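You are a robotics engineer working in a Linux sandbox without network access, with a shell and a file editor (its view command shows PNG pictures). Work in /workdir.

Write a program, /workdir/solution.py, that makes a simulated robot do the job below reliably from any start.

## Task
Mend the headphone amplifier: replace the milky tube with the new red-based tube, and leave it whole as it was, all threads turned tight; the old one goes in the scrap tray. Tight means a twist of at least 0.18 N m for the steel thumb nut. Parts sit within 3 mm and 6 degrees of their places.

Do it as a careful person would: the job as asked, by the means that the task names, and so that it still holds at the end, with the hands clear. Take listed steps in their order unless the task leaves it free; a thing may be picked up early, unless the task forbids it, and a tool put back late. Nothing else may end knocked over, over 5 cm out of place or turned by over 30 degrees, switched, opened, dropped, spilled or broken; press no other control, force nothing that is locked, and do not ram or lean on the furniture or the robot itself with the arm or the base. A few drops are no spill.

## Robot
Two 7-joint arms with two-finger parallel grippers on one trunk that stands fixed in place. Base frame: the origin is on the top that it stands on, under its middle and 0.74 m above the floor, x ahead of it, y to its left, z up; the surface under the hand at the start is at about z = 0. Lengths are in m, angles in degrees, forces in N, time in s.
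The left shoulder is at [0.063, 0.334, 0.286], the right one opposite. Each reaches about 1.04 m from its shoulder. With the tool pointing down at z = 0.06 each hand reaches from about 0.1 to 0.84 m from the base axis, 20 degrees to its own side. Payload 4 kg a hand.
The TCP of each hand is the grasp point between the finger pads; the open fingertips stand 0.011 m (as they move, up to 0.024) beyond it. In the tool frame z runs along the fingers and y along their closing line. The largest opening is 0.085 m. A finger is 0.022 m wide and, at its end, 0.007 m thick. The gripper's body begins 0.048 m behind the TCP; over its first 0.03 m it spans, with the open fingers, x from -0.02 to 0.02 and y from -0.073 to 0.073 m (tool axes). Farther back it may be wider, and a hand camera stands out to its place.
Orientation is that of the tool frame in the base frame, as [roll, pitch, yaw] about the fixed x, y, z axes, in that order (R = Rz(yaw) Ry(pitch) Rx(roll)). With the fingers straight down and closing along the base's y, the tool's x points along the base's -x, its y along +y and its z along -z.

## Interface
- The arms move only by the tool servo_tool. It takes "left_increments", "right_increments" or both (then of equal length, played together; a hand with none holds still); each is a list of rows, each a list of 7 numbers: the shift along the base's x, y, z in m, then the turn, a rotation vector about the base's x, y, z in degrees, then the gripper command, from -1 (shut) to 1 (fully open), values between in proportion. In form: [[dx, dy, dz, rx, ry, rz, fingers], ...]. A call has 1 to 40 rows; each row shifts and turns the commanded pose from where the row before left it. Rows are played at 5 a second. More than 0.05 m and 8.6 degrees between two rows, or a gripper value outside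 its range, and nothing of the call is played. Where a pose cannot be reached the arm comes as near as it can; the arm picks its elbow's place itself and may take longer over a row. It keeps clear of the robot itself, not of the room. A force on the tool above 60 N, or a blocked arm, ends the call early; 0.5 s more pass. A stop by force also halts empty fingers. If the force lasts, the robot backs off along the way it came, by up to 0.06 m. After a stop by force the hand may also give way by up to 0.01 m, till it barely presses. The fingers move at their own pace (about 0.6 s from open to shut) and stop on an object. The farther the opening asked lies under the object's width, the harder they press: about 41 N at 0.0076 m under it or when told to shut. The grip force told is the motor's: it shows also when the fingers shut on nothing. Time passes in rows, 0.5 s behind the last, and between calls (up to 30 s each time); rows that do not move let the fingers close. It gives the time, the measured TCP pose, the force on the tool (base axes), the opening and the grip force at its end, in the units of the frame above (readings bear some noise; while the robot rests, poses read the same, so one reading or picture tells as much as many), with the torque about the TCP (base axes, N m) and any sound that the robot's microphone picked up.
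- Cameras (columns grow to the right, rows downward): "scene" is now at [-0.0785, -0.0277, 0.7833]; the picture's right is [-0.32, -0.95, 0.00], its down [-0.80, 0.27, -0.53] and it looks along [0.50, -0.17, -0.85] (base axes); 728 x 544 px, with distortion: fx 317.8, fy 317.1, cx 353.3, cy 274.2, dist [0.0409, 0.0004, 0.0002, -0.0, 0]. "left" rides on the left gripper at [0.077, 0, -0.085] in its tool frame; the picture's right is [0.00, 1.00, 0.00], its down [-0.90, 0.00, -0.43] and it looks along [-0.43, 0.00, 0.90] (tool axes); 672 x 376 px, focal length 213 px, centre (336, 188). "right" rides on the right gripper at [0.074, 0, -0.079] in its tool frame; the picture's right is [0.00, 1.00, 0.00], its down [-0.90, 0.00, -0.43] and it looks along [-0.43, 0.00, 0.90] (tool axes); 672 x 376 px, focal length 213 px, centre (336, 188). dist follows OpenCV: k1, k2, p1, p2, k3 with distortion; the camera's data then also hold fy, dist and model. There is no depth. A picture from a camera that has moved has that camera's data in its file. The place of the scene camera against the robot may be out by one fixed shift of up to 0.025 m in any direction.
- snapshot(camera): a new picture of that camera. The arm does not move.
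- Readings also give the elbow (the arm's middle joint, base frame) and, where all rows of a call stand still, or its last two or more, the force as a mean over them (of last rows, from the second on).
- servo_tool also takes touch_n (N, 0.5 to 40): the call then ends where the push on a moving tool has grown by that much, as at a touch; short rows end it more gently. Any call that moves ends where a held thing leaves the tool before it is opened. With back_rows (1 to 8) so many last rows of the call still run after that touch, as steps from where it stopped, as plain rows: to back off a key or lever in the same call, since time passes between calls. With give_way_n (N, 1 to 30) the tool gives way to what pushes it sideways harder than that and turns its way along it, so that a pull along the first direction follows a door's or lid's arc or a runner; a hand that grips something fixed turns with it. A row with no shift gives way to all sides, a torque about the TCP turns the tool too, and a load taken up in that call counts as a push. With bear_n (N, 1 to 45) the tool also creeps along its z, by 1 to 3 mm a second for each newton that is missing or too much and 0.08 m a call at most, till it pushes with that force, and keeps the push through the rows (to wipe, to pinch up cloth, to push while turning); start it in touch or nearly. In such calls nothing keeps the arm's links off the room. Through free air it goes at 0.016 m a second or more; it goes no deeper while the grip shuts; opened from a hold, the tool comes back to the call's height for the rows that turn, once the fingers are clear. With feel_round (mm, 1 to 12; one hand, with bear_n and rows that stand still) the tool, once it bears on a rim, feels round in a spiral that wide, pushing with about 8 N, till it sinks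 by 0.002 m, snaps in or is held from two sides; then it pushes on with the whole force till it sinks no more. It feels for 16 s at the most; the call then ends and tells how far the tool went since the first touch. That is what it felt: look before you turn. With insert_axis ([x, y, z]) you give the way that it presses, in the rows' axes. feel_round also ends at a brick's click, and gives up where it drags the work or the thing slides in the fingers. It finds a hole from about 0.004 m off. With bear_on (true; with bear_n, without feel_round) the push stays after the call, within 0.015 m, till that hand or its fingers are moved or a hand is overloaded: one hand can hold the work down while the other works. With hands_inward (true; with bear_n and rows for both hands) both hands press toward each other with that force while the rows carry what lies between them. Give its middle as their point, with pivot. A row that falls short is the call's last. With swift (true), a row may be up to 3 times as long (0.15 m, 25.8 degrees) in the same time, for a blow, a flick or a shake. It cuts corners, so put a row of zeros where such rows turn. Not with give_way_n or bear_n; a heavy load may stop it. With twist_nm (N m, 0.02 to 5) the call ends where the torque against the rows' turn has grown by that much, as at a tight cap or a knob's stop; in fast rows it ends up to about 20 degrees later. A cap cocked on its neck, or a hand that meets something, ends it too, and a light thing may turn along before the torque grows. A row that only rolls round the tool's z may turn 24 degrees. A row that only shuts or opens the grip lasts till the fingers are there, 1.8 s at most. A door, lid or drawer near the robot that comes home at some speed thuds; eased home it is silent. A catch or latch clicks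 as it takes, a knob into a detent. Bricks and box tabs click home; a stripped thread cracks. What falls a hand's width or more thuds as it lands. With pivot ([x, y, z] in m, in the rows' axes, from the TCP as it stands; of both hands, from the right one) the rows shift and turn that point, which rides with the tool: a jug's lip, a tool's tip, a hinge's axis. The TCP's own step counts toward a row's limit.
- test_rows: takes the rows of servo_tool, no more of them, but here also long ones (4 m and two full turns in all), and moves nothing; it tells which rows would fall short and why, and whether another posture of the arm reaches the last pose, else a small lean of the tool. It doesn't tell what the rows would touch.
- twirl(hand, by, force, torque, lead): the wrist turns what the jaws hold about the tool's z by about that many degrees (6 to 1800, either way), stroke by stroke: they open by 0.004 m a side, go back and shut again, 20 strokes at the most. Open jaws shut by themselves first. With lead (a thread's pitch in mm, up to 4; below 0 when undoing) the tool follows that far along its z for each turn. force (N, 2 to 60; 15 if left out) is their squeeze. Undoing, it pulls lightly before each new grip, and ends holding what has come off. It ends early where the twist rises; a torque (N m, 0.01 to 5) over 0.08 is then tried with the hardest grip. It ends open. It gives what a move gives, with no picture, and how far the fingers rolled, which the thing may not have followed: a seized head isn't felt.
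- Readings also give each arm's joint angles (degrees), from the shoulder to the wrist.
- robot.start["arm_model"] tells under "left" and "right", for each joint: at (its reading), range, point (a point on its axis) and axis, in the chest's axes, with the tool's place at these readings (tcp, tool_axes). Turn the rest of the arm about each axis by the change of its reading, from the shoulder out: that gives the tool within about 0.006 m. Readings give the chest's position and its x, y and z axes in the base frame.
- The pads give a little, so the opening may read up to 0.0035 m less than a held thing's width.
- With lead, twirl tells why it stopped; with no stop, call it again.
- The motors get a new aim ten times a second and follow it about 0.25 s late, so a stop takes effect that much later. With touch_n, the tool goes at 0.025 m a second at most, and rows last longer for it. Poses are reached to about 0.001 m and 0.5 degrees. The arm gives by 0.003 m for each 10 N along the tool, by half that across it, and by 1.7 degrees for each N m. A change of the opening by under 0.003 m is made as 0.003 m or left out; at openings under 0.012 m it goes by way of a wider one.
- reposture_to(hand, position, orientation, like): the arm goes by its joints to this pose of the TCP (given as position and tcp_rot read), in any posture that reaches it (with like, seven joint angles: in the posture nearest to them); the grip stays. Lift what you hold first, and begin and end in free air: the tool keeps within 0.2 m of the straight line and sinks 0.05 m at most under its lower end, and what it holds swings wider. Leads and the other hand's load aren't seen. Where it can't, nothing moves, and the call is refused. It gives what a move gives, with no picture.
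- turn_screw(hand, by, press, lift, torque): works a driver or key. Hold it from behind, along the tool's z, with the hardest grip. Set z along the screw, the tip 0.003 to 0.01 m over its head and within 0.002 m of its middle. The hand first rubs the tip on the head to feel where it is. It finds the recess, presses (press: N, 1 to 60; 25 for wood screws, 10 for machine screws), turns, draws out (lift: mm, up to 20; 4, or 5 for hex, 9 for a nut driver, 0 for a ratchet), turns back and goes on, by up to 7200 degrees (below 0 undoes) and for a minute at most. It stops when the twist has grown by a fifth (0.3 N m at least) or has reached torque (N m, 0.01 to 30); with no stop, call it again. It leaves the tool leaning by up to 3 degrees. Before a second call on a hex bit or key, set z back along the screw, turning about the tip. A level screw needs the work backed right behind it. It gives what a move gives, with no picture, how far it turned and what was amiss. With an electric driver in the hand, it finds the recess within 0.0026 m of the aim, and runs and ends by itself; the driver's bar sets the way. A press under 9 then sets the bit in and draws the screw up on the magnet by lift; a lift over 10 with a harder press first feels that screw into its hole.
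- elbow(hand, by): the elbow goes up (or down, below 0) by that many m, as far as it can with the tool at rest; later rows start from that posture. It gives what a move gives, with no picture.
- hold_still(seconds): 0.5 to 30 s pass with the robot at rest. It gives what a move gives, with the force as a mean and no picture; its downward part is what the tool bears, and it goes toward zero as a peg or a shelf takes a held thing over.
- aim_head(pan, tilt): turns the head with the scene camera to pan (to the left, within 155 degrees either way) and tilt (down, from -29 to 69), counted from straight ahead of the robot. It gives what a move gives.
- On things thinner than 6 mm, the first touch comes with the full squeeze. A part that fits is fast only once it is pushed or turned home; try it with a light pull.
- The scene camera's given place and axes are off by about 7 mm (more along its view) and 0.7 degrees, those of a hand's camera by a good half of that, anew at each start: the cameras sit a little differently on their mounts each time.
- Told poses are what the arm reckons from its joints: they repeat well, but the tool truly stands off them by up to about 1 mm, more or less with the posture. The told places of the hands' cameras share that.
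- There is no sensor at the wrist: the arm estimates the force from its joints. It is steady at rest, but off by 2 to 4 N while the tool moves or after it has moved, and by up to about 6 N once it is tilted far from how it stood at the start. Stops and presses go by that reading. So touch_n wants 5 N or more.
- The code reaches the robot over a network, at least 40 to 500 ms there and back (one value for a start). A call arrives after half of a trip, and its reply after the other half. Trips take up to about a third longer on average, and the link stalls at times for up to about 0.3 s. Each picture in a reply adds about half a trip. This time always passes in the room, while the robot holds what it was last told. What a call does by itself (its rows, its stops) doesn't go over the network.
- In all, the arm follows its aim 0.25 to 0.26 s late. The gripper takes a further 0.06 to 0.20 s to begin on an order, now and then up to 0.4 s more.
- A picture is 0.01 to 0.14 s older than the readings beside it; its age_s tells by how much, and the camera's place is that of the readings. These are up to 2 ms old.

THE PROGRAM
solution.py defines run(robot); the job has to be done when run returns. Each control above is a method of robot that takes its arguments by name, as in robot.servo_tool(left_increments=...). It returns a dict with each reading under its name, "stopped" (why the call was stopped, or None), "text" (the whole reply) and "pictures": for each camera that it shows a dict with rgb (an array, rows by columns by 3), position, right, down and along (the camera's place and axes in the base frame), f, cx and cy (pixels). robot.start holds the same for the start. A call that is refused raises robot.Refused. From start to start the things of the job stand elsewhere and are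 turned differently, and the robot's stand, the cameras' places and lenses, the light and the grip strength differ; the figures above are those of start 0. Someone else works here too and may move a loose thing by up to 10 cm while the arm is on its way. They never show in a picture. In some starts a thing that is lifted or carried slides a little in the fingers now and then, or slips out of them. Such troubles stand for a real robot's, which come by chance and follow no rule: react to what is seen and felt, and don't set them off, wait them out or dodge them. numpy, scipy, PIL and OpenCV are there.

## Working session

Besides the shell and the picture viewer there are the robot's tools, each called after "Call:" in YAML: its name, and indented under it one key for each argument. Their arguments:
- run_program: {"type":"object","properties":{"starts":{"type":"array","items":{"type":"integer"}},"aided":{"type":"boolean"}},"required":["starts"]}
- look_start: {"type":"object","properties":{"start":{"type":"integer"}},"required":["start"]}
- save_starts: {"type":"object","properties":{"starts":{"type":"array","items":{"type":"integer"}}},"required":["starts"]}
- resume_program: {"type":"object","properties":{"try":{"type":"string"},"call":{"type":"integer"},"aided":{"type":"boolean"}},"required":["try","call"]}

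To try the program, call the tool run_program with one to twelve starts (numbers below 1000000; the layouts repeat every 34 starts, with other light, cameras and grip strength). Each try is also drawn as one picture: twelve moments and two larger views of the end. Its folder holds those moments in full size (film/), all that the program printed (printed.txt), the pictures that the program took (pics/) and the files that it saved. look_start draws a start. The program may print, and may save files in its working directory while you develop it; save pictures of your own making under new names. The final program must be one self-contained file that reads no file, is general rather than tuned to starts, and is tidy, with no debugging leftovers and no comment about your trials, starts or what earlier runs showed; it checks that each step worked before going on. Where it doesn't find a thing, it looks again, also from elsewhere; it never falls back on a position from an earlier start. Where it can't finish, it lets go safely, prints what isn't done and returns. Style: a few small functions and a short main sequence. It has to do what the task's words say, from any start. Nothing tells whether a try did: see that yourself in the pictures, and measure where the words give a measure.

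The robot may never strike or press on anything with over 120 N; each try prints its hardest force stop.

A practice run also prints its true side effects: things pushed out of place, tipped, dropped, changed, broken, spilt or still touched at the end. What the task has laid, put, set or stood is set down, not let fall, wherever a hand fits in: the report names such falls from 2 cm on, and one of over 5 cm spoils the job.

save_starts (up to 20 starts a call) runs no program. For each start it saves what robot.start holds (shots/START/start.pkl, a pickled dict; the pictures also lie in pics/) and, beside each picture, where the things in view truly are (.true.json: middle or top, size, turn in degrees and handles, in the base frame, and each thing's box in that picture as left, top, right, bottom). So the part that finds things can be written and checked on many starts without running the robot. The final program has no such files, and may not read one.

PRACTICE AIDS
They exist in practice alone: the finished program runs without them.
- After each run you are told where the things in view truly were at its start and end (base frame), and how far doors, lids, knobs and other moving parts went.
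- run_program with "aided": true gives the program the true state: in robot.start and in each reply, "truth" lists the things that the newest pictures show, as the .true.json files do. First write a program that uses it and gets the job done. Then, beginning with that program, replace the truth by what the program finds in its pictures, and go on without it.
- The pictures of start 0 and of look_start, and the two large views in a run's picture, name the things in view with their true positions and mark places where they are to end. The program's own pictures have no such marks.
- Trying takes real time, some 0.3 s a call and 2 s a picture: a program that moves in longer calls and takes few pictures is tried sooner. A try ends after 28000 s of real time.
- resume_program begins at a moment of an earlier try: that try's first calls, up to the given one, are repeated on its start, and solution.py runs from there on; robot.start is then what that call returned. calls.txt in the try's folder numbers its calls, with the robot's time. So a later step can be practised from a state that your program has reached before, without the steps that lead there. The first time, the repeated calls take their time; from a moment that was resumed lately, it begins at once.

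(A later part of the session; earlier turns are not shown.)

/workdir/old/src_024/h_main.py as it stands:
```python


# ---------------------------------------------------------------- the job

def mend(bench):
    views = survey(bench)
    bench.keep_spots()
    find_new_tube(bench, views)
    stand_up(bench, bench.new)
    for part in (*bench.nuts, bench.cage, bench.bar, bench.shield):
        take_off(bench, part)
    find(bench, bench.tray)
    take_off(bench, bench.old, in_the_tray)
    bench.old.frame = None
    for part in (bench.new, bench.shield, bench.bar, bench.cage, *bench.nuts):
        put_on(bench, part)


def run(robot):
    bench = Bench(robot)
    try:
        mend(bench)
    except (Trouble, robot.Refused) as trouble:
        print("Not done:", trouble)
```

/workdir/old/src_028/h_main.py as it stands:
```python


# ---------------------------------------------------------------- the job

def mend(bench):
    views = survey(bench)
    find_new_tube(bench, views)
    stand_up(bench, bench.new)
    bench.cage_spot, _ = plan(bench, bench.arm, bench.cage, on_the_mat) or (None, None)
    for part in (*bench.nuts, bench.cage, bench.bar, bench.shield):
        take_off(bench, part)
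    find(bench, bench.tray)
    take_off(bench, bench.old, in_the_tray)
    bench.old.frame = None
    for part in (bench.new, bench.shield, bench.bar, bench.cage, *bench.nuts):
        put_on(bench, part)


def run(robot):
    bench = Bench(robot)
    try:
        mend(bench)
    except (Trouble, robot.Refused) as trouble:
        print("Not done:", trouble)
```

```bash
cd /workdir && cat src/h_main.py src/e_bench.py
```

```text
# ---------------------------------------------------------------- the job

def bring(bench, part, goals):
    """Takes the part and brings it to one of the goals, or to a better place to start from."""
    plans = ((arm, aim, plan(bench, arm, part, aim, *how)) for arm, aim, *how in choices(bench, part, goals))
    arm, aim, found = next(filter(last, plans), (None, None, None))
    if found is None:
        raise Trouble(f"there is no way to move the {part.name}")
    goal, hold = found
    take(bench, arm, part, hold)
    if aim is in_its_seat:
        check_hold(arm, arm.look(), arm.hold, 0)
    elif part.seated and part in bench.nuts:
        unscrew(bench, arm, part)
        arm.hold = hold
    part.seated = False
    arm.move(raised(arm.tcp, 0.025), 0.004)
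    if aim is not in_its_seat:
        set_down(bench, arm, goal)
    else:
        (start_thread if part in bench.nuts else put_in)(bench, arm, goal)


def unload(bench):
    """Leaves what the hand holds in its seat, or else sets it down on the mat or right below."""
    arm = bench.busy
    if arm is None or arm.load is None:
        return
    if arm.load.seated:
        return let_go(bench, arm, arm.load.frame)
    found = plan(bench, arm, arm.load, on_the_mat)
    if found:
        return set_down(bench, arm, found[0])
    arm.move(raised(arm.tcp, -arm.carried[2, 3]), 0.005, touch_n=8)
    let_go(bench, arm, arm.carried)


def arrived(bench, part, goals):
    """Looks for the part, and tells whether it is at one of the goals."""
    for thing in [bench.tray] * (goals is in_the_tray) + [part]:
        if not (locate(bench, bench.busy, thing) and thing.upright):
            find(bench, thing)
    if goals is in_its_seat or part.seated:
        return part.seated and goals is in_its_seat
    points = part.balls(part.frame)[:, :3]
    if goals is in_the_tray:
        return (abs(placed(inv(bench.tray.frame), points.mean(0))[:2]) < [0.052, 0.038]).all()
    return part.upright and not (abs(placed(inv(bench.amp.frame), points)[:, :2]) < [0.11, 0.045]).all(1).any()


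def transfer(bench, part, goals):
    """Brings the part to one of the goals, and starts over after a mishap."""
    for attempt in range(10):
        try:
            unload(bench)
            if attempt and arrived(bench, part, goals):
                return
            bring(bench, part, goals)
        except (Trouble, bench.robot.Refused) as trouble:
            print("Trying again:", trouble)
    raise Trouble(f"the {part.name} could not be put {goals.__name__.replace('_', ' ')}")


def mend(bench):
    find_new_tube(bench, survey(bench))
    transfer(bench, bench.new, on_the_mat)
    bench.cage_spot, _ = plan(bench, bench.arm, bench.cage, on_the_mat) or (None, None)
    for part in (*bench.nuts, bench.cage, bench.bar, bench.shield):
        transfer(bench, part, on_the_mat)
    find(bench, bench.tray)
    transfer(bench, bench.old, in_the_tray)
    for part in (bench.new, bench.shield, bench.bar, bench.cage):
        transfer(bench, part, in_its_seat)
    loose = []
    for nut in bench.nuts:
        transfer(bench, nut, in_its_seat)
        if not tighten(bench, nut):
            loose.append(f"the {nut.name} does not get tight")
    if loose:
        raise Trouble(" and ".join(loose))
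    print("Done: the new tube is in, both thumb nuts are tight and the milky tube lies in the scrap tray.")


def run(robot):
    bench = Bench(robot)
    try:
        mend(bench)
    except (Trouble, robot.Refused) as trouble:
        print("Not done:", trouble)
    with suppress(Trouble, robot.Refused):
        unload(bench)
    with suppress(Trouble, robot.Refused):
        bench.use(None)


# ---------------------------------------------------------------- the bench

@dataclass(eq=False)
class Part:
    """A thing on the bench. Its frame lies in the middle of its foot."""

    name: str
    shapes: list
    size: tuple
    grip: float = 0.0
    seat: np.ndarray = None
    entry: float = 0.0
    frame: np.ndarray = None
    seated: bool = False
    walls: tuple = ()

    @property
    def round(self):
        return self.size[0] == self.size[1]

    @property
    def upright(self):
        return self.frame[2, 2] > 0.8

    @property
    def open(self):
        return self.size[1] + 0.018

    @property
    def shut(self):
        return self.size[1] - 0.008

    @property
    def turns(self):
        """The turns about its own axis that leave it as it is."""
        return [pose(yaw=yaw) for yaw in (0, 180, 90, -90, 30, -30, 60, -60, 120, -120, 150, -150)[:12 if self.round else 2]]

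    def box(self):
        return placed(self.frame, block(*self.size[:2], 0, self.size[2]))

    def balls(self, frame, widths=(0, 1)):
        """Points along the edges and the middle of the part's box, as balls without a radius."""
        length, width, height = self.size
        points = np.vstack([block(length * i, width * j, 0, height) for i in (0.2, 0.6, 1) for j in widths])
        return np.c_[placed(frame, points), np.zeros(len(points))]


def boxes(frame, *entries):
    return [(frame @ pose(x, y), size) for x, y, *size in entries]


def gap(balls, solids):
    """The least distance between the balls and the boxes."""
    frames, sizes = inv([frame for frame, _ in solids]), np.array([size for _, size in solids])[..., None]
    local = frames[:, :3, :3] @ balls[:, :3].T + frames[:, :3, 3:]
    beyond = abs(local - sizes * [[0], [0], [0.5]]) - sizes / 2 - [[0.003], [0.003], [0]]
    return (norm(np.maximum(beyond, 0), axis=1) + np.minimum(beyond.max(1), 0) - balls[:, 3]).min()


class Bench:
    """Where everything is, as far as it has been seen, and the ways that keep clear of it."""

    def __init__(self, robot):
        self.robot = robot
        self.arms = [Arm(robot, side) for side in ("left", "right")]
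        self.arm = self.busy = self.board = None
        self.body = boxes(pose(), (-0.04, 0, 0.14, 0.05, 0.12), (-0.08, 0, 0.12, 0.05, 0.8)) + [
            (pose(*arm.shoulder[:2], 0, yaw), (0.106, 0.04, 0.6)) for arm in self.arms for yaw in (0, 45, 90, 135)]
        self.amp = Part("amplifier", CHASSIS, (0.22, 0.148, 0.06))
        self.tray = Part("scrap tray", TRAY, (0.13, 0.10, 0.025), walls=(
            (-0.063, 0, 0.004, 0.1, 0.025), (0.063, 0, 0.004, 0.1, 0.025), (0, -0.048, 0.13, 0.004, 0.025), (0, 0.048, 0.13, 0.004, 0.025)))
        self.nuts = [Part(f"{side} thumb nut", NUT, (0.026, 0.026, 0.015), 0.026, pose(x, 0, 0.151), seated=True)
                     for side, x in (("left", -POST), ("right", POST))]
        self.cage = Part("cage", CAGE, (0.178, 0.056, 0.092), 0.086, pose(z=0.059), 0.011, seated=True)
        self.bar = Part("retainer bar", BAR, (0.162, 0.018, 0.008), 0.025, pose(z=0.138), 0.021, seated=True)
        self.shield = Part("shield", SHIELD, (0.038, 0.038, 0.076), 0.073, pose(z=0.059), 0.028, seated=True)
        self.old = Part("milky tube", TUBE, (0.026, 0.026, 0.071), 0.062, pose(z=0.060), seated=True)
        self.new = Part("new tube", TUBE, (0.026, 0.026, 0.071), 0.062, pose(z=0.060), 0.008)
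        self.parts = [self.tray, *self.nuts, self.cage, self.bar, self.shield, self.old, self.new]
        self.cage_spot, self.clutter = None, []

    @property
    def helper(self):
        return self.arms[self.arm is self.arms[0]]

    def lay_out(self, frame):
        """Puts the board round the amplifier, and the tray where to begin looking for it."""
        self.board, self.tray.frame = frame, frame @ pose(-0.218, -0.008, BOARD_TOP)
        self.update(self.amp, frame)

    def update(self, part, frame):
        part.frame = frame
        for other in self.parts:
            if other.seated:
                other.frame = self.amp.frame @ other.seat

    def shapes(self, part):
        """What the part looks like; the amplifier with all that sits on it."""
        if part is not self.amp:
            return part.shapes
        return [(placed(other.seat, corners), tone) for other in self.parts if other.seated
                for corners, tone in other.shapes] + FITTINGS + CHASSIS

    def floor(self, points, part=None):
        """The height of the table, board, tray, chassis or transformers under the points, or of the part's seat."""
        levels = [(self.board, 0.077, (0.29, 0.135), BOARD_TOP), (self.tray.frame, 0, (0.06, 0.045), 0.014),
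                  (self.amp.frame, 0.033, (0.11, 0.074), 0.06), (self.amp.frame, 0.078, (0.085, 0.024), 0.115)]
        if part is not None:
            levels.append((self.amp.frame, 0, (0.089, 0.028), part.seat[2, 3]))
        return np.max([top * (abs(placed(inv(frame), points)[..., :2] - [0, y]) < half).all(-1) for frame, y, half, top in levels], 0)

    def things(self, *ignored):
        """Boxes round the parts, the output tubes, the posts, the grey ring, the chassis and the transformers."""
        solids = [solid for part in self.parts if part.frame is not None and part not in ignored
                  for solid in boxes(part.frame, *part.walls or [(0, 0, *part.size)])]
        solids += boxes(self.amp.frame, *[(x, 0, 0.03, 0.03, 0.131) for x in (-0.042, 0.042)],
                        *[(x, 0, 0.01, 0.01, 0.159) for x in (-POST, POST)])
        solids += boxes(self.amp.frame, (0, 0.033, *self.amp.size), (0, 0.078, 0.17, 0.047, 0.114))
        return solids + boxes(self.board, (*GREY_RING, 0.044, 0.044, 0.022))

    def solids(self, *ignored):
        """The things, the robot, the board and the space behind it where the leaflet leans."""
        leaflet = boxes(self.board @ pose(0.35, 0.215, roll=-25), (0, 0.15, 0.55, 0.3, 0.3))
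        return self.things(*ignored) + self.body + boxes(self.board, (0, 0.077, 0.575, 0.265, BOARD_TOP)) + leaflet

    def room(self, arm, tcp, opening, solids):
        """How much room the hand has at this pose; less than none if the arm does not reach it."""
        balls = hand_balls(opening)
        balls[:, :3] = placed(tcp, balls[:, :3])
        return min((balls[:, 2] - balls[:, 3]).min(), gap(balls, solids), 0.1 * (0.995 - arm.strain(tcp)))

    def fits(self, arm, tcp, opening, *ignored):
        return arm.strain(tcp) < 0.98 and self.room(arm, tcp, opening, self.solids(*ignored)) > 0.0015

    def route(self, arm, start, end, load=None, hold=None):
        """The corners of a free way up, across and down; None if there is none."""
        high, solids = max(0.22, 0.195 + load.grip if load else 0), self.solids(load)
        stops = [downward(*frame[:2, 3], high, arm.facing(frame[:3, 3])) for frame in (start, self.amp.frame, end)]
        hubs = [moved(tcp, stops[1][:3, 3] - tcp[:3, 3]) for tcp in (start, end)]
        for via, height in product(([], stops[1:2], hubs[:1], hubs[1:], hubs, stops[::2], stops), (high, 0.13)):
            up, over = (raised(tcp, max(height - tcp[2, 3], 0)) for tcp in (start, end))
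            corners = [up, *via, over]
            poses = (tcp for a, b in zip(corners, corners[1:]) for tcp in arm.line(a, b)[::-1])
            if (start[2, 3] > height or arm.strain(up) < 0.98) and arm.strain(over, *via) < 0.98 and all(
                    self.room(arm, tcp, 0.044, solids) > 0.001 and (not load or gap(load.balls(tcp @ inv(hold)), solids) > 0.003)
                    for tcp in poses):
                return [*corners, end]
        return None

    def travel(self, arm, end):
        corners = self.route(arm, arm.tcp, end, arm.load, arm.hold)
        if corners is None:
            raise Trouble(f"the {arm.side} hand has no free way")
        for corner in corners:
            shift, turn = step_between(arm.tcp, corner)
            if norm(shift) > 0.003 or norm(turn) > 1:
                arm.move(corner, 0.02 if arm.load else 0.04)
            if corner is corners[0]:
                arm.raise_elbow()

    def ready(self, arm):
        """A pose high over the table, between the arm's shoulder and the amplifier."""
        yaw = arm.facing(self.amp.frame[:3, 3])
        return pose(*arm.shoulder[:2], 0.34, yaw) @ downward(0.38)

    def use(self, arm):
        """Gives the table to this arm, or to none, and sends the others to their rest."""
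        if self.busy not in (arm, None):
            self.travel(self.busy, self.ready(self.busy))
            self.busy.reposture(self.busy.rest)
        if arm not in (self.busy, None):
            arm.reposture(self.ready(arm))
        self.busy = arm

    def free_spots(self, part):
        """Frames with room round the part, the handiest first. The flat bar is easiest to take from the transformers."""
        taken, spots = self.things(part) + self.clutter + [(self.tray.frame, self.tray.size)], []
        if self.cage_spot is not None and part in self.nuts:
            taken.append((self.cage_spot, self.cage.size))
        for x, y, yaw in product(np.arange(-0.26, 0.27, 0.015), np.arange(-0.02, 0.2, 0.015), [0] if part.round else [0, 90]):
            spot = self.board @ pose(x, y, BOARD_TOP, yaw)
            away = norm((spot[:3, 3] - self.arm.shoulder)[:2])
            if 0.25 < away < 0.66 and (abs(part.balls(inv(self.board) @ spot)[:, :2] - [0, 0.077]) < [0.28, 0.125]).all():
                room = gap(part.balls(spot), taken)
                if room > 0.008:
                    spots.append((spot, abs(away - 0.37) + 12 * max(0.035 - room, 0)))
        shelf = self.amp.frame @ pose(0, 0.078, 0.115)
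        return [shelf] * bool(part is self.bar and gap(part.balls(shelf), taken) > 0) + [spot for spot, _ in sorted(spots, key=last)]
```

```bash
cd /workdir && cat src/a_head.py src/b_parts.py src/c_vision.py
```

```text
"""Mend the headphone amplifier: swap its milky tube for the new red-based one.

Poses are 4 x 4 matrices, lengths are metres and angles are degrees. The amplifier's
frame lies on the table under the middle socket, x along the cage, y to the rear.
"""
from contextlib import suppress
from copy import copy
from dataclasses import dataclass
from itertools import chain, islice, product
from operator import itemgetter

import cv2
import numpy as np
from scipy.optimize import differential_evolution
from scipy.spatial.transform import Rotation

inv, norm, last = np.linalg.inv, np.linalg.norm, itemgetter(-1)


class Trouble(Exception):
    """A step did not work."""


# ---------------------------------------------------------------- poses

def pose(x=0.0, y=0.0, z=0.0, yaw=0.0, pitch=0.0, roll=0.0):
    frame = np.eye(4)
    if yaw or pitch or roll:
        frame[:3, :3] = Rotation.from_euler("xyz", [roll, pitch, yaw], degrees=True).as_matrix()
    frame[:3, 3] = x, y, z
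    return frame


def moved(frame, shift=(0, 0, 0), turn=(0, 0, 0)):
    """The frame shifted along, and turned about, the base's axes."""
    frame = frame.copy()
    frame[:3, :3] = cv2.Rodrigues(np.radians(turn))[0] @ frame[:3, :3]
    frame[:3, 3] += shift
    return frame


def raised(frame, by):
    return moved(frame, (0, 0, by))


def step_between(a, b):
    """The shift and the turn that take frame a to frame b."""
    return b[:3, 3] - a[:3, 3], Rotation.from_matrix(b[:3, :3] @ a[:3, :3].T).as_rotvec(degrees=True)


def placed(frame, points):
    return points @ frame[:3, :3].T + frame[:3, 3]


def wrapped(angle):
    return (angle + 180) % 360 - 180


def heading(vector):
    return np.degrees(np.arctan2(vector[1], vector[0]))


def downward(x=0.0, y=0.0, z=0.0, yaw=0.0, pitch=0.0, roll=0.0):
    """A tool pose with the fingers down and the camera on the side of yaw.

    Pitch leans the hand toward its camera, roll along the fingers' closing line.
    """
    return pose(x, y, z, yaw, pitch, roll) @ np.diag([1.0, -1, -1, 1])


# ---------------------------------------------------------------- what things look like

def ring(radius, *heights, x=0.0, y=0.0):
    angles = np.radians(np.arange(0, 360, 10))
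    return np.array([[x + radius * np.cos(a), y + radius * np.sin(a), z] for z in heights for a in angles])


def block(length, width, *heights, x=0.0, y=0.0):
    return np.array([[x + i * length / 2, y + j * width / 2, z] for z in heights for i in (-1, 1) for j in (-1, 1)])


def rounded(corners, radius):
    ball = np.vstack([ring(np.cos(a), np.sin(a))[::3] for a in np.radians(np.arange(-90, 91, 30))])
    inner = corners - radius * np.sign(corners - corners.mean(0))
    return (inner[:, None] + radius * ball).reshape(-1, 3)


def bright(rgb):
    return rgb.mean(-1)


def dark(rgb):
    return -rgb.mean(-1)


def red(rgb):
    return 0.5 * np.maximum(rgb[..., 0] - 2 * rgb[..., 1] + rgb[..., 1:].min(-1), 0)


def not_red(rgb):
    return -red(rgb)


def blue(rgb):
    return 0.5 * (rgb[..., 2] - rgb[..., 0])


def orange(rgb):
    return 0.25 * (rgb[..., 0] - rgb[..., 2])


ANY = None
POST, BOARD_TOP, GREY_RING = 0.072, 0.010, (0.248, -0.013)

NUTS_ON = [(ring(0.0126, 0.166, x=x), bright) for x in (-POST, POST)]
CAGE_ON = [(block(0.178, 0.056, 0.151), ANY), (block(0.178, 0.056, 0.059, 0.151), dark)]
CHASSIS = [(rounded(block(0.0695, 0.0473, 0.05, 0.115, x=x, y=0.0784), 0.006), dark) for x in (-0.05, 0.05)] + [
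    (rounded(block(0.22, 0.1483, 0.01, 0.0598, y=0.033), 0.003), bright)]
MAT = [(block(0.5705, 0.26, BOARD_TOP, y=0.077), dark)]
TRAY = [(rounded(block(0.13, 0.10, 0.0, 0.025), 0.005), orange)]
NUT = [(ring(0.0032, 0.015), dark), (ring(0.0126, 0.015), bright)]
CAGE = [(block(0.178, 0.056, 0.092), ANY), (block(0.178, 0.056, 0, 0.092), ANY)]
BAR = [(block(0.162, 0.018, 0, 0.008), blue)]
SHIELD = [(ring(0.0085, 0.076), ANY), (ring(0.019, 0.076), ANY), (ring(0.019, 0, 0.076), ANY)]
DOME = np.vstack([ring(0.0128, 0.058, 0.062), ring(0.007, 0.071)])
TUBE = [(DOME, ANY), (ring(0.014, 0.009, 0.028), red)]
LYING_TUBE = [(ring(0.014, 0.028), not_red), TUBE[1]]
OUTPUT_TUBES = [ring(0.015, 0.06, 0.131, x=x) for x in (-0.042, 0.042)]
FITTINGS = [(DOME + [x, 0, 0.06], ANY) for x in (-0.042, 0.042)] + [(ring(0.004, 0.06, 0.159, x=x), ANY) for x in (-POST, POST)]


def fingertip(opening):
    return 0.0245 - 1.85 * opening**2


def fingers(opening):
    """The corners of both fingers, and of the palm, in the tool frame."""
    tip, pad = fingertip(opening), opening / 2
    finger = np.vstack([block(0.023, 0.009, tip, tip - 0.04, y=pad + 0.0045),
                        block(0.026, 0.02, tip - 0.05, y=pad + 0.02),
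                        block(0.04, 0.055, -0.075, y=0.045)])
    return [finger, finger * [1, -1, 1], block(0.04, 0.06, -0.06, -0.075)]


def hand_balls(opening):
    """Balls (x, y, z, radius) that cover the hand and the wrist, in the tool frame."""
    tip, pad = fingertip(opening), opening / 2
    half = [(*corner, 0) for corner in block(0.022, 0.007, tip, tip - 0.015, y=pad + 0.0035)] + [
        (0, pad + 0.01, tip - 0.033, 0.015), (0, pad + 0.018, tip - 0.051, 0.018), (0, 0.05, -0.075, 0.025),
        (0.08, 0, -0.09, 0.03), (-0.045, 0, -0.085, 0.02), (0.052, 0.025, -0.155, 0.028),
        (0, 0, -0.11, 0.045), (0, 0, -0.17, 0.06), (0, 0, -0.24, 0.06), (0, 0, -0.31, 0.06)]
    return np.vstack([half, np.multiply(half, [1, -1, 1, 1])])


# ---------------------------------------------------------------- seeing

NEAR, FAR = (6, 4, 3, 2, 1.5, 1.5), (10, 8, 6, 4, 3, 2, 1.5, 1.5)


class View:
    """A picture, its camera, and a mask of the pixels in which something else is in the way."""

    def __init__(self, picture, mount=np.eye(4)):
        self.told = pose(*picture["position"])
        self.told[:3, :3] = Rotation.from_matrix(np.transpose([picture[k] for k in ("right", "down", "along")])).as_matrix()
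        self.mount = mount
        self.focal = np.array([picture["f"], picture.get("fy", picture["f"])])
        self.centre = np.array([picture["cx"], picture["cy"]])
        self.bend = picture.get("dist", (0, 0))[:2]
        self.rgb = cv2.GaussianBlur(np.float32(picture["rgb"]), (0, 0), 0.7)
        self.hidden = np.ones(self.rgb.shape[:2], np.uint8)
        self.hidden[3:-3, 3:-3] = 0
        self.busy = 0 * self.hidden

    @property
    def eye(self):
        return (self.told @ self.mount)[:3, 3]

    def pixels(self, points, nudge=np.eye(4)):
        seen = placed(inv(self.told @ self.mount @ nudge), points)
        flat = seen[..., :2] / np.maximum(seen[..., 2:], 0.01)
        square = (flat**2).sum(-1, keepdims=True)
        return np.float32(flat * (1 + self.bend[0] * square + self.bend[1] * square**2) * self.focal + self.centre)

    def plan(self, centre, height, cells, cell):
        """The plane at this height as seen from above, and where it is in plain view."""
        grid = np.mgrid[-cells:cells + 1, -cells:cells + 1].T * cell + centre[:2]
        pixels = self.pixels(np.dstack([grid, np.full(grid.shape[:2], height)]))
        return sampled(self.rgb, pixels), sampled(self.hidden, pixels) == 0

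    def hull(self, points):
        """A mask of the pixels that a convex body covers."""
        mask, hull = 0 * self.hidden, cv2.convexHull(self.pixels(points).clip(-1e4, 1e4).round().astype(np.int32))
        return cv2.polylines(cv2.fillConvexPoly(mask, hull, 1), [hull], True, 1, 4)

    def without(self, *bodies):
        view = copy(self)
        view.hidden = np.max([self.hidden, *map(self.hull, bodies)], 0)
        return view


def sampled(image, pixels):
    return cv2.remap(image, np.float32(pixels), None, cv2.INTER_LINEAR, borderMode=cv2.BORDER_REPLICATE)


def outline(corners, flat, spacing):
    """Points spaced along the outline of a convex body whose corners appear at flat, and its outward normals there."""
    first = cv2.convexHull(np.float32(flat), returnPoints=False)[:, 0]
    second = np.roll(first, -1)
    sides = flat[second] - flat[first]
    ends = np.r_[0, norm(sides, axis=1).cumsum()]
    count = int(np.clip(ends[-1] / spacing, 12, 200))
    side, share = divmod(np.interp((np.arange(count) + 0.5) * ends[-1] / count, ends, np.arange(len(ends))), 1)
    side, share = side.astype(int), share[:, None]
    normals = sides[side, ::-1] * [1, -1]
    return corners[first[side]] * (1 - share) + corners[second[side]] * share, normals / norm(normals, axis=1)[:, None]


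def edges(view, shapes, frame, reach):
    """Looks, up to reach pixels away, for the edges of the shapes, of which each hides those after it.

    Returns for each visible outline point its place in the frame, its normal, the pixel of the
    nearest strong edge and how clear that edge is, from 0 to 1.
    """
    mask, steps, found = view.hidden.copy(), np.arange(-reach - 1, reach + 1.1, 0.5), []
    for corners, tone in shapes:
        if np.ptp(corners[:, 2]) == 0 and placed(inv(frame), view.eye)[2] < corners[0, 2]:
            continue
        points, normals = outline(corners, view.pixels(placed(frame, corners)), 3)
        pixels = view.pixels(placed(frame, points))
        visible = sampled(mask, pixels[None])[0] == 0
        mask |= view.hull(placed(frame, corners))
        line = pixels[:, None] + steps[:, None] * normals[:, None]
        before, after = (sampled(view.rgb, line + sign * normals[:, None, ::-1] * [1, -1]) for sign in (-1, 1))
        if tone:
            before, after = tone(before), tone(after)
        rise, drift = -np.gradient(before + after, axis=1), (after - before) / 2
        if not tone:
            rise, drift = norm(rise, axis=2) / 1.7, norm(drift, axis=2) / 1.7
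        rows, peak = np.arange(len(points)), 1 + (rise * np.exp(-(steps / (reach + 1))**2))[:, 1:-1].argmax(1)
        low, top, high = (rise[rows, peak + k] for k in (-1, 0, 1))
        offset = steps[peak] + np.clip((high - low) / np.maximum(4 * (2 * top - low - high), 1e-6), -0.5, 0.5)
        clear = np.maximum(top, 0)**2 / (top**2 + 4 * drift[rows, peak]**2 + 4)
        found.append(np.c_[points, normals, pixels + offset[:, None] * normals, clear][visible])
    return np.hsplit(np.vstack(found), [3, 5, 7])


def nudge(values):
    return pose(*values[:3], *values[:2:-1])


def fit(views, shapes, frame, slack, mount_slack=(0,) * 6, reaches=NEAR):
    """Fits the outlines to the pictures' edges.

    The slack tells how far the frame may be off along and about its x, y and z. Returns the
    frame, the correction of the camera's mount and the share of the outlines that was seen.
    """
    scale, state = np.r_[slack, mount_slack], np.zeros(12)

    def errors(state):
        now, mount = frame @ nudge((state * scale)[:6]), nudge((state * scale)[6:])
        return np.concatenate([((view.pixels(placed(now, points), mount) - pixels) * normals).sum(1)
                               for view, (points, normals, pixels, _) in zip(views, found)])

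    mounts = [view.mount for view in views]
    for reach in reaches:
        for view, mount in zip(views, mounts):
            view.mount = mount @ nudge((state * scale)[6:])
        found = [edges(view, shapes, frame @ nudge((state * scale)[:6]), reach) for view in views]
        for view, mount in zip(views, mounts):
            view.mount = mount
        clear = np.vstack([item[3] for item in found])[:, 0]
        error = errors(state)
        slopes = np.transpose([(errors(state + 0.01 * unit) - error) / 0.01 if size else 0 * error for unit, size in zip(np.eye(12), scale)])
        for _ in range(4):
            weight = clear / (1 + (3 * error / reach)**2)**2
            step = -np.linalg.solve(slopes.T * weight @ slopes + np.eye(12), slopes.T * weight @ error + state)
            state, error = state + step, error + slopes @ step
    support = (clear / (1 + error**4)).sum() / (len(clear) + 5)
    return frame @ nudge((state * scale)[:6]), nudge((state * scale)[6:]), support


def search(view, shapes, frame, radius, turns=(0,), cell=0.0015, count=4):
    """The likeliest frames within radius of the given one, turned about the vertical by one of turns."""
    bodies = [placed(frame, corners) - [*frame[:2, 3], 0] for corners, _ in shapes]
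    inner, border = int(radius / cell), int(max(norm(body[:, :2], axis=1).max() for body in bodies) / cell) + 2
    size, scores = 2 * inner + 1, np.zeros((len(turns), 2 * inner + 1, 2 * inner + 1), np.float32)
    for body, (_, tone) in zip(bodies, shapes):
        points, normals = outline(body, body[:, :2] / (1 - body[:, 2:]), 4 * cell)
        plan, visible = view.plan(frame[:3, 3], points[:, 2].mean(), inner + border, cell)
        plan = cv2.GaussianBlur((tone or bright)(plan), (0, 0), 1)
        fall = -np.gradient(plan, axis=1) - 1j * np.gradient(plan, axis=0)
        power = 1 if tone else 2
        fall = np.complex64((fall / np.hypot(abs(fall), 2 / power**2))**power * visible)
        for score, turn in zip(scores, np.exp(1j * np.radians(turns))):
            for place, normal in zip(points[:, :2] @ [1, 1j] * turn / cell, normals @ [1, 1j] * turn):
                column, row = border + round(place.real), border + round(place.imag)
                score += (fall[row:row + size, column:column + size] * np.complex64(normal.conjugate()**power)).real
    frames = []
    for _ in range(count):
        turn, row, column = np.unravel_index(scores.argmax(), scores.shape)
        frames.append(moved(frame, ((column - inner) * cell, (row - inner) * cell, 0), (0, 0, turns[turn])))
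        scores[max(turn - 3, 0):turn + 4, max(row - 6, 0):row + 7, max(column - 6, 0):column + 7] = -np.inf
    return frames


def redness(rgb):
    return np.clip(red(rgb) / (bright(rgb) + 10) / 0.4 - 0.2, 0, 1)


def red_patches(view, centre, radius, height):
    """The middles of the red patches that are about as large as the base of a tube."""
    cells, cell = int(radius / 0.001), 0.001
    plan, visible = view.plan(centre, height, cells, cell)
    mask = cv2.morphologyEx(np.uint8((redness(plan) > 0.55) & visible), cv2.MORPH_CLOSE, np.ones((5, 5)))
    for contour in cv2.findContours(mask, cv2.RETR_EXTERNAL, cv2.CHAIN_APPROX_NONE)[0]:
        sides, area = cv2.minAreaRect(contour)[1], cv2.moments(contour)
        if 7 < min(sides) < 42 and 20 < max(sides) < 95 and area["m00"] > 80:
            yield np.r_[centre[:2] + (np.array([area["m10"], area["m01"]]) / area["m00"] - cells) * cell, height]


def tube_match(view, patch, yaw, pitch):
    """Where the base's middle is if a tube turned this way makes the red patch, how red its base is and how glassy its bulb."""
    frame, side = pose(*patch, yaw, pitch), ring(0.014, *np.linspace(-0.0095, 0.0095, 9))
    facing = np.maximum((side * [1, 1, 0]) @ frame[:3, :3].T @ (view.eye - patch), 1e-12)
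    rays = placed(frame, side) - view.eye
    frame[:3, 3] += patch - view.eye - np.average(rays * (patch[2] - view.eye[2]) / rays[:, 2:], 0, facing)
    base = np.average(redness(sampled(view.rgb, view.pixels(placed(frame, side))[None]))[0], 0, facing)
    glass = view.pixels(placed(frame, np.mgrid[0:1, -0.012:0.0121:0.002, 0.02:0.051:0.002][:, 0].T))
    steps = abs(np.diff(np.log(bright(sampled(view.rgb, glass)) + 10), axis=1)) * (sampled(view.hidden | view.busy, glass) == 0)[:, 1:]
    return frame[:3, 3], base, 10 * np.minimum(steps, 0.1).mean()
```

```bash
cd /workdir && cat src/d_arm.py src/f_finding.py
```

```text
# ---------------------------------------------------------------- arms

UPPER_ARM, FOREARM, HAND = 0.4208, 0.3144, 0.3095
WIDEST = 0.085


class Arm:
    """One arm: its last readings, its camera's correction, its load and the TCP's pose in the load's frame."""

    def __init__(self, robot, side):
        self.robot, self.side = robot, side
        self.sign = 1 if side == "left" else -1
        self.shoulder = np.array([0.06, 0.33 * self.sign, 0]) + robot.start["chest position"]
        self.rest = downward(0.12, 0.66 * self.sign, 0.36, 80 * self.sign)
        self.reply, self.opening, self.mount = robot.start, WIDEST, np.eye(4)
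        self.load = self.hold = None

    def reading(self, name):
        return np.array(self.reply[f"{self.side}_{name}"], float)

    @property
    def tcp(self):
        return pose(*self.reading("position"), *self.reading("tcp_rot")[::-1])

    @property
    def carried(self):
        return self.tcp @ inv(self.hold)

    def height(self, goal):
        """How far the load is above the goal."""
        return self.carried[2, 3] - goal[2, 3]

    def look(self):
        view = View(self.robot.snapshot(camera=self.side)["pictures"][self.side], self.mount)
        return view.without(*(placed(self.tcp, corners) for corners in fingers(self.reading("grip_width"))))

    def facing(self, point):
        """The hand's yaw over this point at which the wrist is in the middle of its range."""
        return heading(point - self.shoulder)

    def joints(self, tcp):
        """The joint angles for a pose with the elbow up; not a number where the arm is too long or short."""
        wrist = tcp[:3, 3] - HAND * tcp[:3, 2] - self.shoulder
        span = norm(wrist)
        if not 0.24 < span < 0.731:
            return np.full(7, np.nan)
        lift = np.arccos(wrist[2] / span) - np.arccos((UPPER_ARM**2 + span**2 - FOREARM**2) / (2 * UPPER_ARM * span))
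        bend = np.arccos((span**2 - UPPER_ARM**2 - FOREARM**2) / (2 * UPPER_ARM * FOREARM))
        lift, bend, swing = np.degrees(lift), np.degrees(bend), heading(wrist)
        hand = inv(pose(yaw=swing, pitch=lift + bend)) @ tcp @ np.diag([-1, -1, 1, 1])
        twist, tilt, roll = Rotation.from_matrix(hand[:3, :3]).as_euler("ZYZ", degrees=True)
        return np.array([-self.sign * swing, lift, 0, bend, self.sign * twist, tilt, self.sign * roll])

    def strain(self, *poses):
        """How near the poses bring the elbow or the wrist to the end of its range, which is at 1."""
        angles = np.array([self.joints(tcp)[3:] for tcp in poses])
        return np.nan_to_num(abs(angles - [75, 0, 60, 0]) / [70, 130, 57, 175], nan=2).max()

    def line(self, start, end, step=0.04):
        """Poses along a straight line, rolled the way round that the wrist's range allows."""
        axis = np.cross(start[:3, 2], end[:3, 2])
        lean = axis / max(norm(axis), 1e-9) * np.degrees(np.arctan2(norm(axis), start[:3, 2] @ end[:3, 2]))
        shift = end[:3, 3] - start[:3, 3]
        unrolled = moved(start, shift, lean)
        roll = heading(unrolled[:3, :3].T @ end[:3, 0])
        first, second = self.joints(start), self.joints(unrolled)
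        if np.isfinite(first + second).all():
            wrist = self.sign * (first[6] + wrapped(second[6] - first[6])) + roll
            roll += wrapped(wrist) - wrist
        count = int(np.ceil(max(norm(shift) / step, np.hypot(norm(lean), roll) / 8, 1)))
        return [moved(start, shift * t, lean * t) @ pose(yaw=roll * t) for t in np.arange(1, count + 1) / count]

    def rows(self, poses):
        rows, aim = [], self.tcp
        for target in poses:
            shift, turn = step_between(aim, target)
            rows.append([*shift.round(4), *turn.round(1)])
            aim = moved(aim, rows[-1][:3], rows[-1][3:])
        return rows

    def increments(self, rows):
        return {f"{self.side}_increments": [[*map(float, row), 2 * self.opening / WIDEST - 1] for row in rows]}

    def can_follow(self, corners):
        """Asks the robot whether straight lines through these poses are within reach and clear of itself."""
        poses = []
        for start, end in zip([self.tcp, *corners], corners):
            poses += self.line(start, end)[::-1][::6][::-1]
        return "every row is in reach" in self.robot.test_rows(**self.increments(self.rows(poses)))["text"]

    def play(self, rows, **options):
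        """Plays the rows. Returns True if the touch or twist that was asked for ended them."""
        for first in range(0, len(rows), 40):
            self.reply = self.robot.servo_tool(**self.increments(rows[first:first + 40]), **options)
            stopped = self.reply["stopped"] or ""
            if self.load and ("left the tool" in stopped or self.reading("grip_width") < self.load.size[1] - 0.005):
                part, self.load = self.load, None
                part.frame, part.seated = pose(*self.carried[:2, 3], 0, heading(self.carried[:3, 0])), False
                raise Trouble(f"the {part.name} slipped out of the fingers")
            if "asked" in stopped or "feel_round" in options:
                return True
            if stopped or "out of reach" in self.reply["text"]:
                raise Trouble(stopped or f"the {self.side} arm fell short")
        return False

    def move(self, target, step=0.04, **options):
        return self.play(self.rows(self.line(self.tcp, target, step)), **options)

    def settle(self, target):
        """Moves, and corrects what the arm's servo leaves over."""
        for _ in range(4):
            shift, turn = step_between(self.tcp, target)
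            if norm(shift * [1, 1, 0.4]) < 0.0006 and norm(turn) < 0.8:
                break
            share = 0.7 if norm(shift) < 0.002 and norm(turn) < 2 else 1
            self.move(moved(self.tcp, shift * share, turn * share), 0.02)

    def grip(self, opening):
        """Sets the fingers' opening, and returns the width between them."""
        self.opening = opening
        self.play([[0] * 6])
        return float(self.reading("grip_width"))

    def roll(self, by, rise=0.0, opening=None, **options):
        """Rolls the hand about the vertical, after setting the fingers' opening if one is given."""
        count, pause = int(abs(by) / 22.6) + 1, opening not in (None, self.opening)
        self.opening = opening if pause else self.opening
        return self.play([[0] * 6] * pause + [[0, 0, round(rise / count, 4), 0, 0, by / count]] * count, **options)

    def raise_elbow(self):
        if abs(self.reading("joint angles")[2]) > 30:
            self.reply = self.robot.elbow(hand=self.side, by=0.3)

    def reposture(self, target):
        angles = Rotation.from_matrix(target[:3, :3]).as_euler("xyz", degrees=True).tolist()
        self.reply = self.robot.reposture_to(hand=self.side, position=target[:3, 3].tolist(),
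                                             orientation=angles, like=self.joints(target).tolist())


# ---------------------------------------------------------------- finding things

SEEN = 0.25


def masked(bench, view, part, frame):
    """The view without what stands higher than the part would at this frame."""
    if part is bench.amp:
        return view.without(*(other.box() for other in bench.parts[1:] if other.frame is not None and not other.seated))
    top = part.balls(frame)[:, 2].max()
    return view.without(*(placed(other, block(*size[:2], max(top - other[2, 3], 0), size[2]))
                          for other, size in bench.things(part) if other[2, 3] + size[2] > top + 0.004))


def standing(bench, view, part, radius):
    """The upright frame near the part's last one that fits the picture best, and how well it does."""
    shapes, slack = bench.shapes(part), (0.004, 0.004, 0, 0, 0, 0 if part.round else 3)

    def grounded(frame):
        level = part.frame[2, 3] if part.seat is None else bench.floor(frame[:3, 3], part)
        return pose(*frame[:2, 3], level, heading(frame[:3, 0]))

    def fitted(frame):
        return fit([masked(bench, view, part, frame)], shapes, frame, slack)[::2]

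    found = [fitted(grounded(part.frame))]
    turns = (0,) if part.round else np.arange(-90, 90, 3) if part.seat is not None else np.arange(-42, 43, 3)
    levels = {part.frame[2, 3]} if part.seat is None else {BOARD_TOP, 0.06, 0.115, round(part.seat[2, 3], 2)}
    for level in levels if radius and found[0][1] < 0.55 else []:
        start = pose(*part.frame[:2, 3], level, heading(part.frame[:3, 0]))
        rough = search(masked(bench, view, part, start), shapes, start, radius, turns)
        found += [fitted(frame) for frame in map(grounded, rough) if abs(frame[2, 3] - level) < 0.015
                  and (part is bench.amp or gap(part.balls(raised(frame, 0.002), [1]), bench.things(part)) > -0.008)]
    return max(found, key=lambda item: item[1] + 0.08 * (item is found[0]))


def resting(bench, base, yaw):
    """The frame of a tube that lies with its base's middle over this point, perhaps across the board's edge."""
    along = np.arange(-0.017, 0.05, 0.002)
    radii = np.select([along < -0.0095, along < 0.0095], [0.009, 0.014], 0.013)
    least = bench.floor(placed(pose(*base, yaw), along[:, None] * [1, 0, 0])) + radii
    slope = min(np.arange(-0.3, 0.3, 0.02), key=lambda slope: (least - slope * (along - 0.016)).max())
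    return pose(*base[:2], (least - slope * along).max(), yaw, 90 - np.degrees(slope)) @ pose(z=-0.0185)


def refit_tube(bench, view, tube, frame):
    """The frame near this one, standing or lying like it, that fits the picture best, and how well it does."""
    if frame[2, 2] > 0.8:
        frame = pose(*frame[:2, 3], bench.floor(frame[:3, 3]))
        return fit([masked(bench, view, tube, frame)], TUBE, frame, (0.004, 0.004, 0, 0, 0, 0))[::2]
    frame = resting(bench, placed(frame, np.array([0, 0, 0.0185])), heading(frame[:3, 2]))
    return fit([masked(bench, view, tube, frame)], LYING_TUBE, frame, (0, 0.004, 0.004, 6, 0, 0))[::2]


def tubes(bench, view, tube, centre, radius):
    """The frames of the red-based tubes in the picture, each with how well it fits."""
    for x, y, length, width in ((0, -0.056, 0.58, 0.005), (0, 0.21, 0.58, 0.005), (-0.288, 0.077, 0.005, 0.27), (0.288, 0.077, 0.005, 0.27)):
        view.busy |= view.hull(placed(bench.board, block(length, width, 0, BOARD_TOP, x=x, y=y)))
    for patch in red_patches(view, centre, radius, 0.019):
        ray = patch + (view.eye - patch) * np.arange(0.12, -0.01, -0.001)[:, None] / (view.eye[2] - patch[2])
        patch = ray[np.argmax(ray[:, 2] < bench.floor(ray) + 0.0155)]
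        matches = {yaw: tube_match(view, patch, yaw, 90) for yaw in range(0, 360, 5)}
        yaw = max(matches, key=lambda yaw: matches[yaw][1] + 0.25 * matches[yaw][2])
        lying, support = refit_tube(bench, view, tube, resting(bench, matches[yaw][0], yaw))
        yield max((lying, min(support, matches[yaw][2])), refit_tube(bench, view, tube, pose(*tube_match(view, patch, 0, 0)[0])), key=last)


def locate(bench, arm, part, radius=0.13):
    """Looks for the part round its last place, not minding its twin or the grey ring. Returns whether it was seen."""
    part = bench.amp if part.seated else part
    view = arm.look().without(placed(bench.board, ring(0.022, BOARD_TOP, 0.022) + [*GREY_RING, 0]),
                              *(twin.box() for twin in bench.parts if twin.shapes is part.shapes and twin is not part))
    if part.shapes is TUBE:
        found = [refit_tube(bench, view, part, part.frame), *tubes(bench, view, part, part.frame[:3, 3], radius)]
    else:
        found = [standing(bench, view, part, radius)]
    frame, support = max(found, key=last)
    if support > SEEN:
        bench.update(part, frame)
    return support > SEEN


def visit(bench, arm, tcp):
    """Brings the hand to this pose if it can go there with room to spare. Tells whether it is there."""
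    with suppress(Trouble, bench.robot.Refused):
        corners = bench.route(arm, arm.tcp if arm is bench.busy else bench.ready(arm), tcp)
        if corners and bench.room(arm, tcp, WIDEST, bench.body) > 0.008:
            bench.use(arm)
            if arm.can_follow(corners):
                bench.travel(arm, tcp)
                return True
    return False


def lookouts(bench, arm, point):
    """Brings the hand to one pose after the other from which its camera sees the point."""
    poses = (downward(*point[:2], 0.22, arm.facing(point) + yaw) @ pose(x=-back)
             for back, yaw in product((-0.04, 0.03, 0.1, 0.15), (0, 90, -90, 130, -130)))
    return (tcp for tcp in poses if visit(bench, arm, tcp))


def find(bench, part):
    """Looks for the part from one side after the other."""
    for arm in sorted(bench.arms, key=lambda arm: arm is not bench.arm):
        for count, _ in enumerate(islice(lookouts(bench, arm, part.frame[:3, 3]), 4)):
            if locate(bench, arm, part, 0.13 + 0.05 * count):
                return
    raise Trouble(f"the {part.name} was not found")


def scene_views(robot):
    for pan in (0, 35, -35):
        robot.aim_head(pan=pan, tilt=69)
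        yield View(robot.snapshot(camera="scene")["pictures"]["scene"])


def survey(bench):
    """Finds the amplifier, first with the head and then with the better arm, whose camera it calibrates."""
    whole = NUTS_ON + CAGE_ON + CHASSIS + MAT
    for arm in bench.arms:
        arm.reposture(arm.rest)
    views = [arm.look() for arm in bench.arms]
    for scene in scene_views(bench.robot):
        rough = search(scene, NUTS_ON + CHASSIS + MAT, pose(0.35), 0.5, np.arange(0, 360, 3), 0.005, 3)
        rough, _, support = max((fit([scene], whole, frame, (0.02, 0.02, 0.02, 0, 0, 3), reaches=FAR) for frame in rough), key=last)
        if support < 0.5:
            continue
        bench.lay_out(frame := raised(rough, -rough[2, 3]))
        bench.arm = arm = min(bench.arms, key=lambda arm: abs(norm(frame[:2, 3] - arm.shoulder[:2]) - 0.44))
        close = []
        for x, y, z, yaw in ((0, 0.02, 0.3, 0), (-0.04, 0, 0.23, -100), (0.08, 0.06, 0.23, 100), (0.06, 0, 0.23, 0)):
            point = placed(frame, np.array([x, y, z]))
            if visit(bench, arm, downward(*point, arm.facing(point) + yaw)):
                close.append(arm.look())
                if len(close) == 1:
                    frame = search(close[0], whole, frame, 0.06, np.arange(-4, 5), 0.002, 1)[0]
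        support = 0
        if len(close) > 1:
            frame, mount, support = fit(close, whole, frame, (0.01, 0.01, 0, 0, 0, 3), (0.004, 0.004, 0.008, 0.7, 0.7, 0.7), FAR)
        if support > 0.5:
            arm.mount = arm.mount @ mount
            for view in close:
                view.mount = arm.mount
            scene.told = frame @ inv(rough) @ scene.told
            bench.lay_out(frame)
            return close + [scene] + views
        bench.use(None)
    raise Trouble("the amplifier was not found")


def more_views(bench):
    """Further pictures of the table, from the head and from both hands."""
    bench.use(None)
    yield from scene_views(bench.robot)
    for arm, x, y in product(bench.arms, (-0.35, 0, 0.35), (-0.12, 0.15)):
        for _ in islice(lookouts(bench, arm, placed(bench.board, np.array([x, y, 0]))), 1):
            yield arm.look()


def find_new_tube(bench, views):
    """Goes through the pictures for red patches, and looks at each from close by."""
    tried = []
    for view in chain(views, more_views(bench)):
        view = view.without(bench.tray.box(), *(placed(frame, block(*size[:2], 0, size[2])) for frame, size in bench.things(bench.new)))
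        for frame, support in sorted(tubes(bench, view, bench.new, bench.board[:3, 3], 0.6), key=last, reverse=True):
            if support > 0.12 and all(norm(frame[:3, 3] - point) > 0.05 for point in tried):
                tried.append(frame[:3, 3])
                bench.new.frame = frame
                with suppress(Trouble):
                    return find(bench, bench.new)
                bench.new.frame = None
    raise Trouble("the new tube was not found")
```

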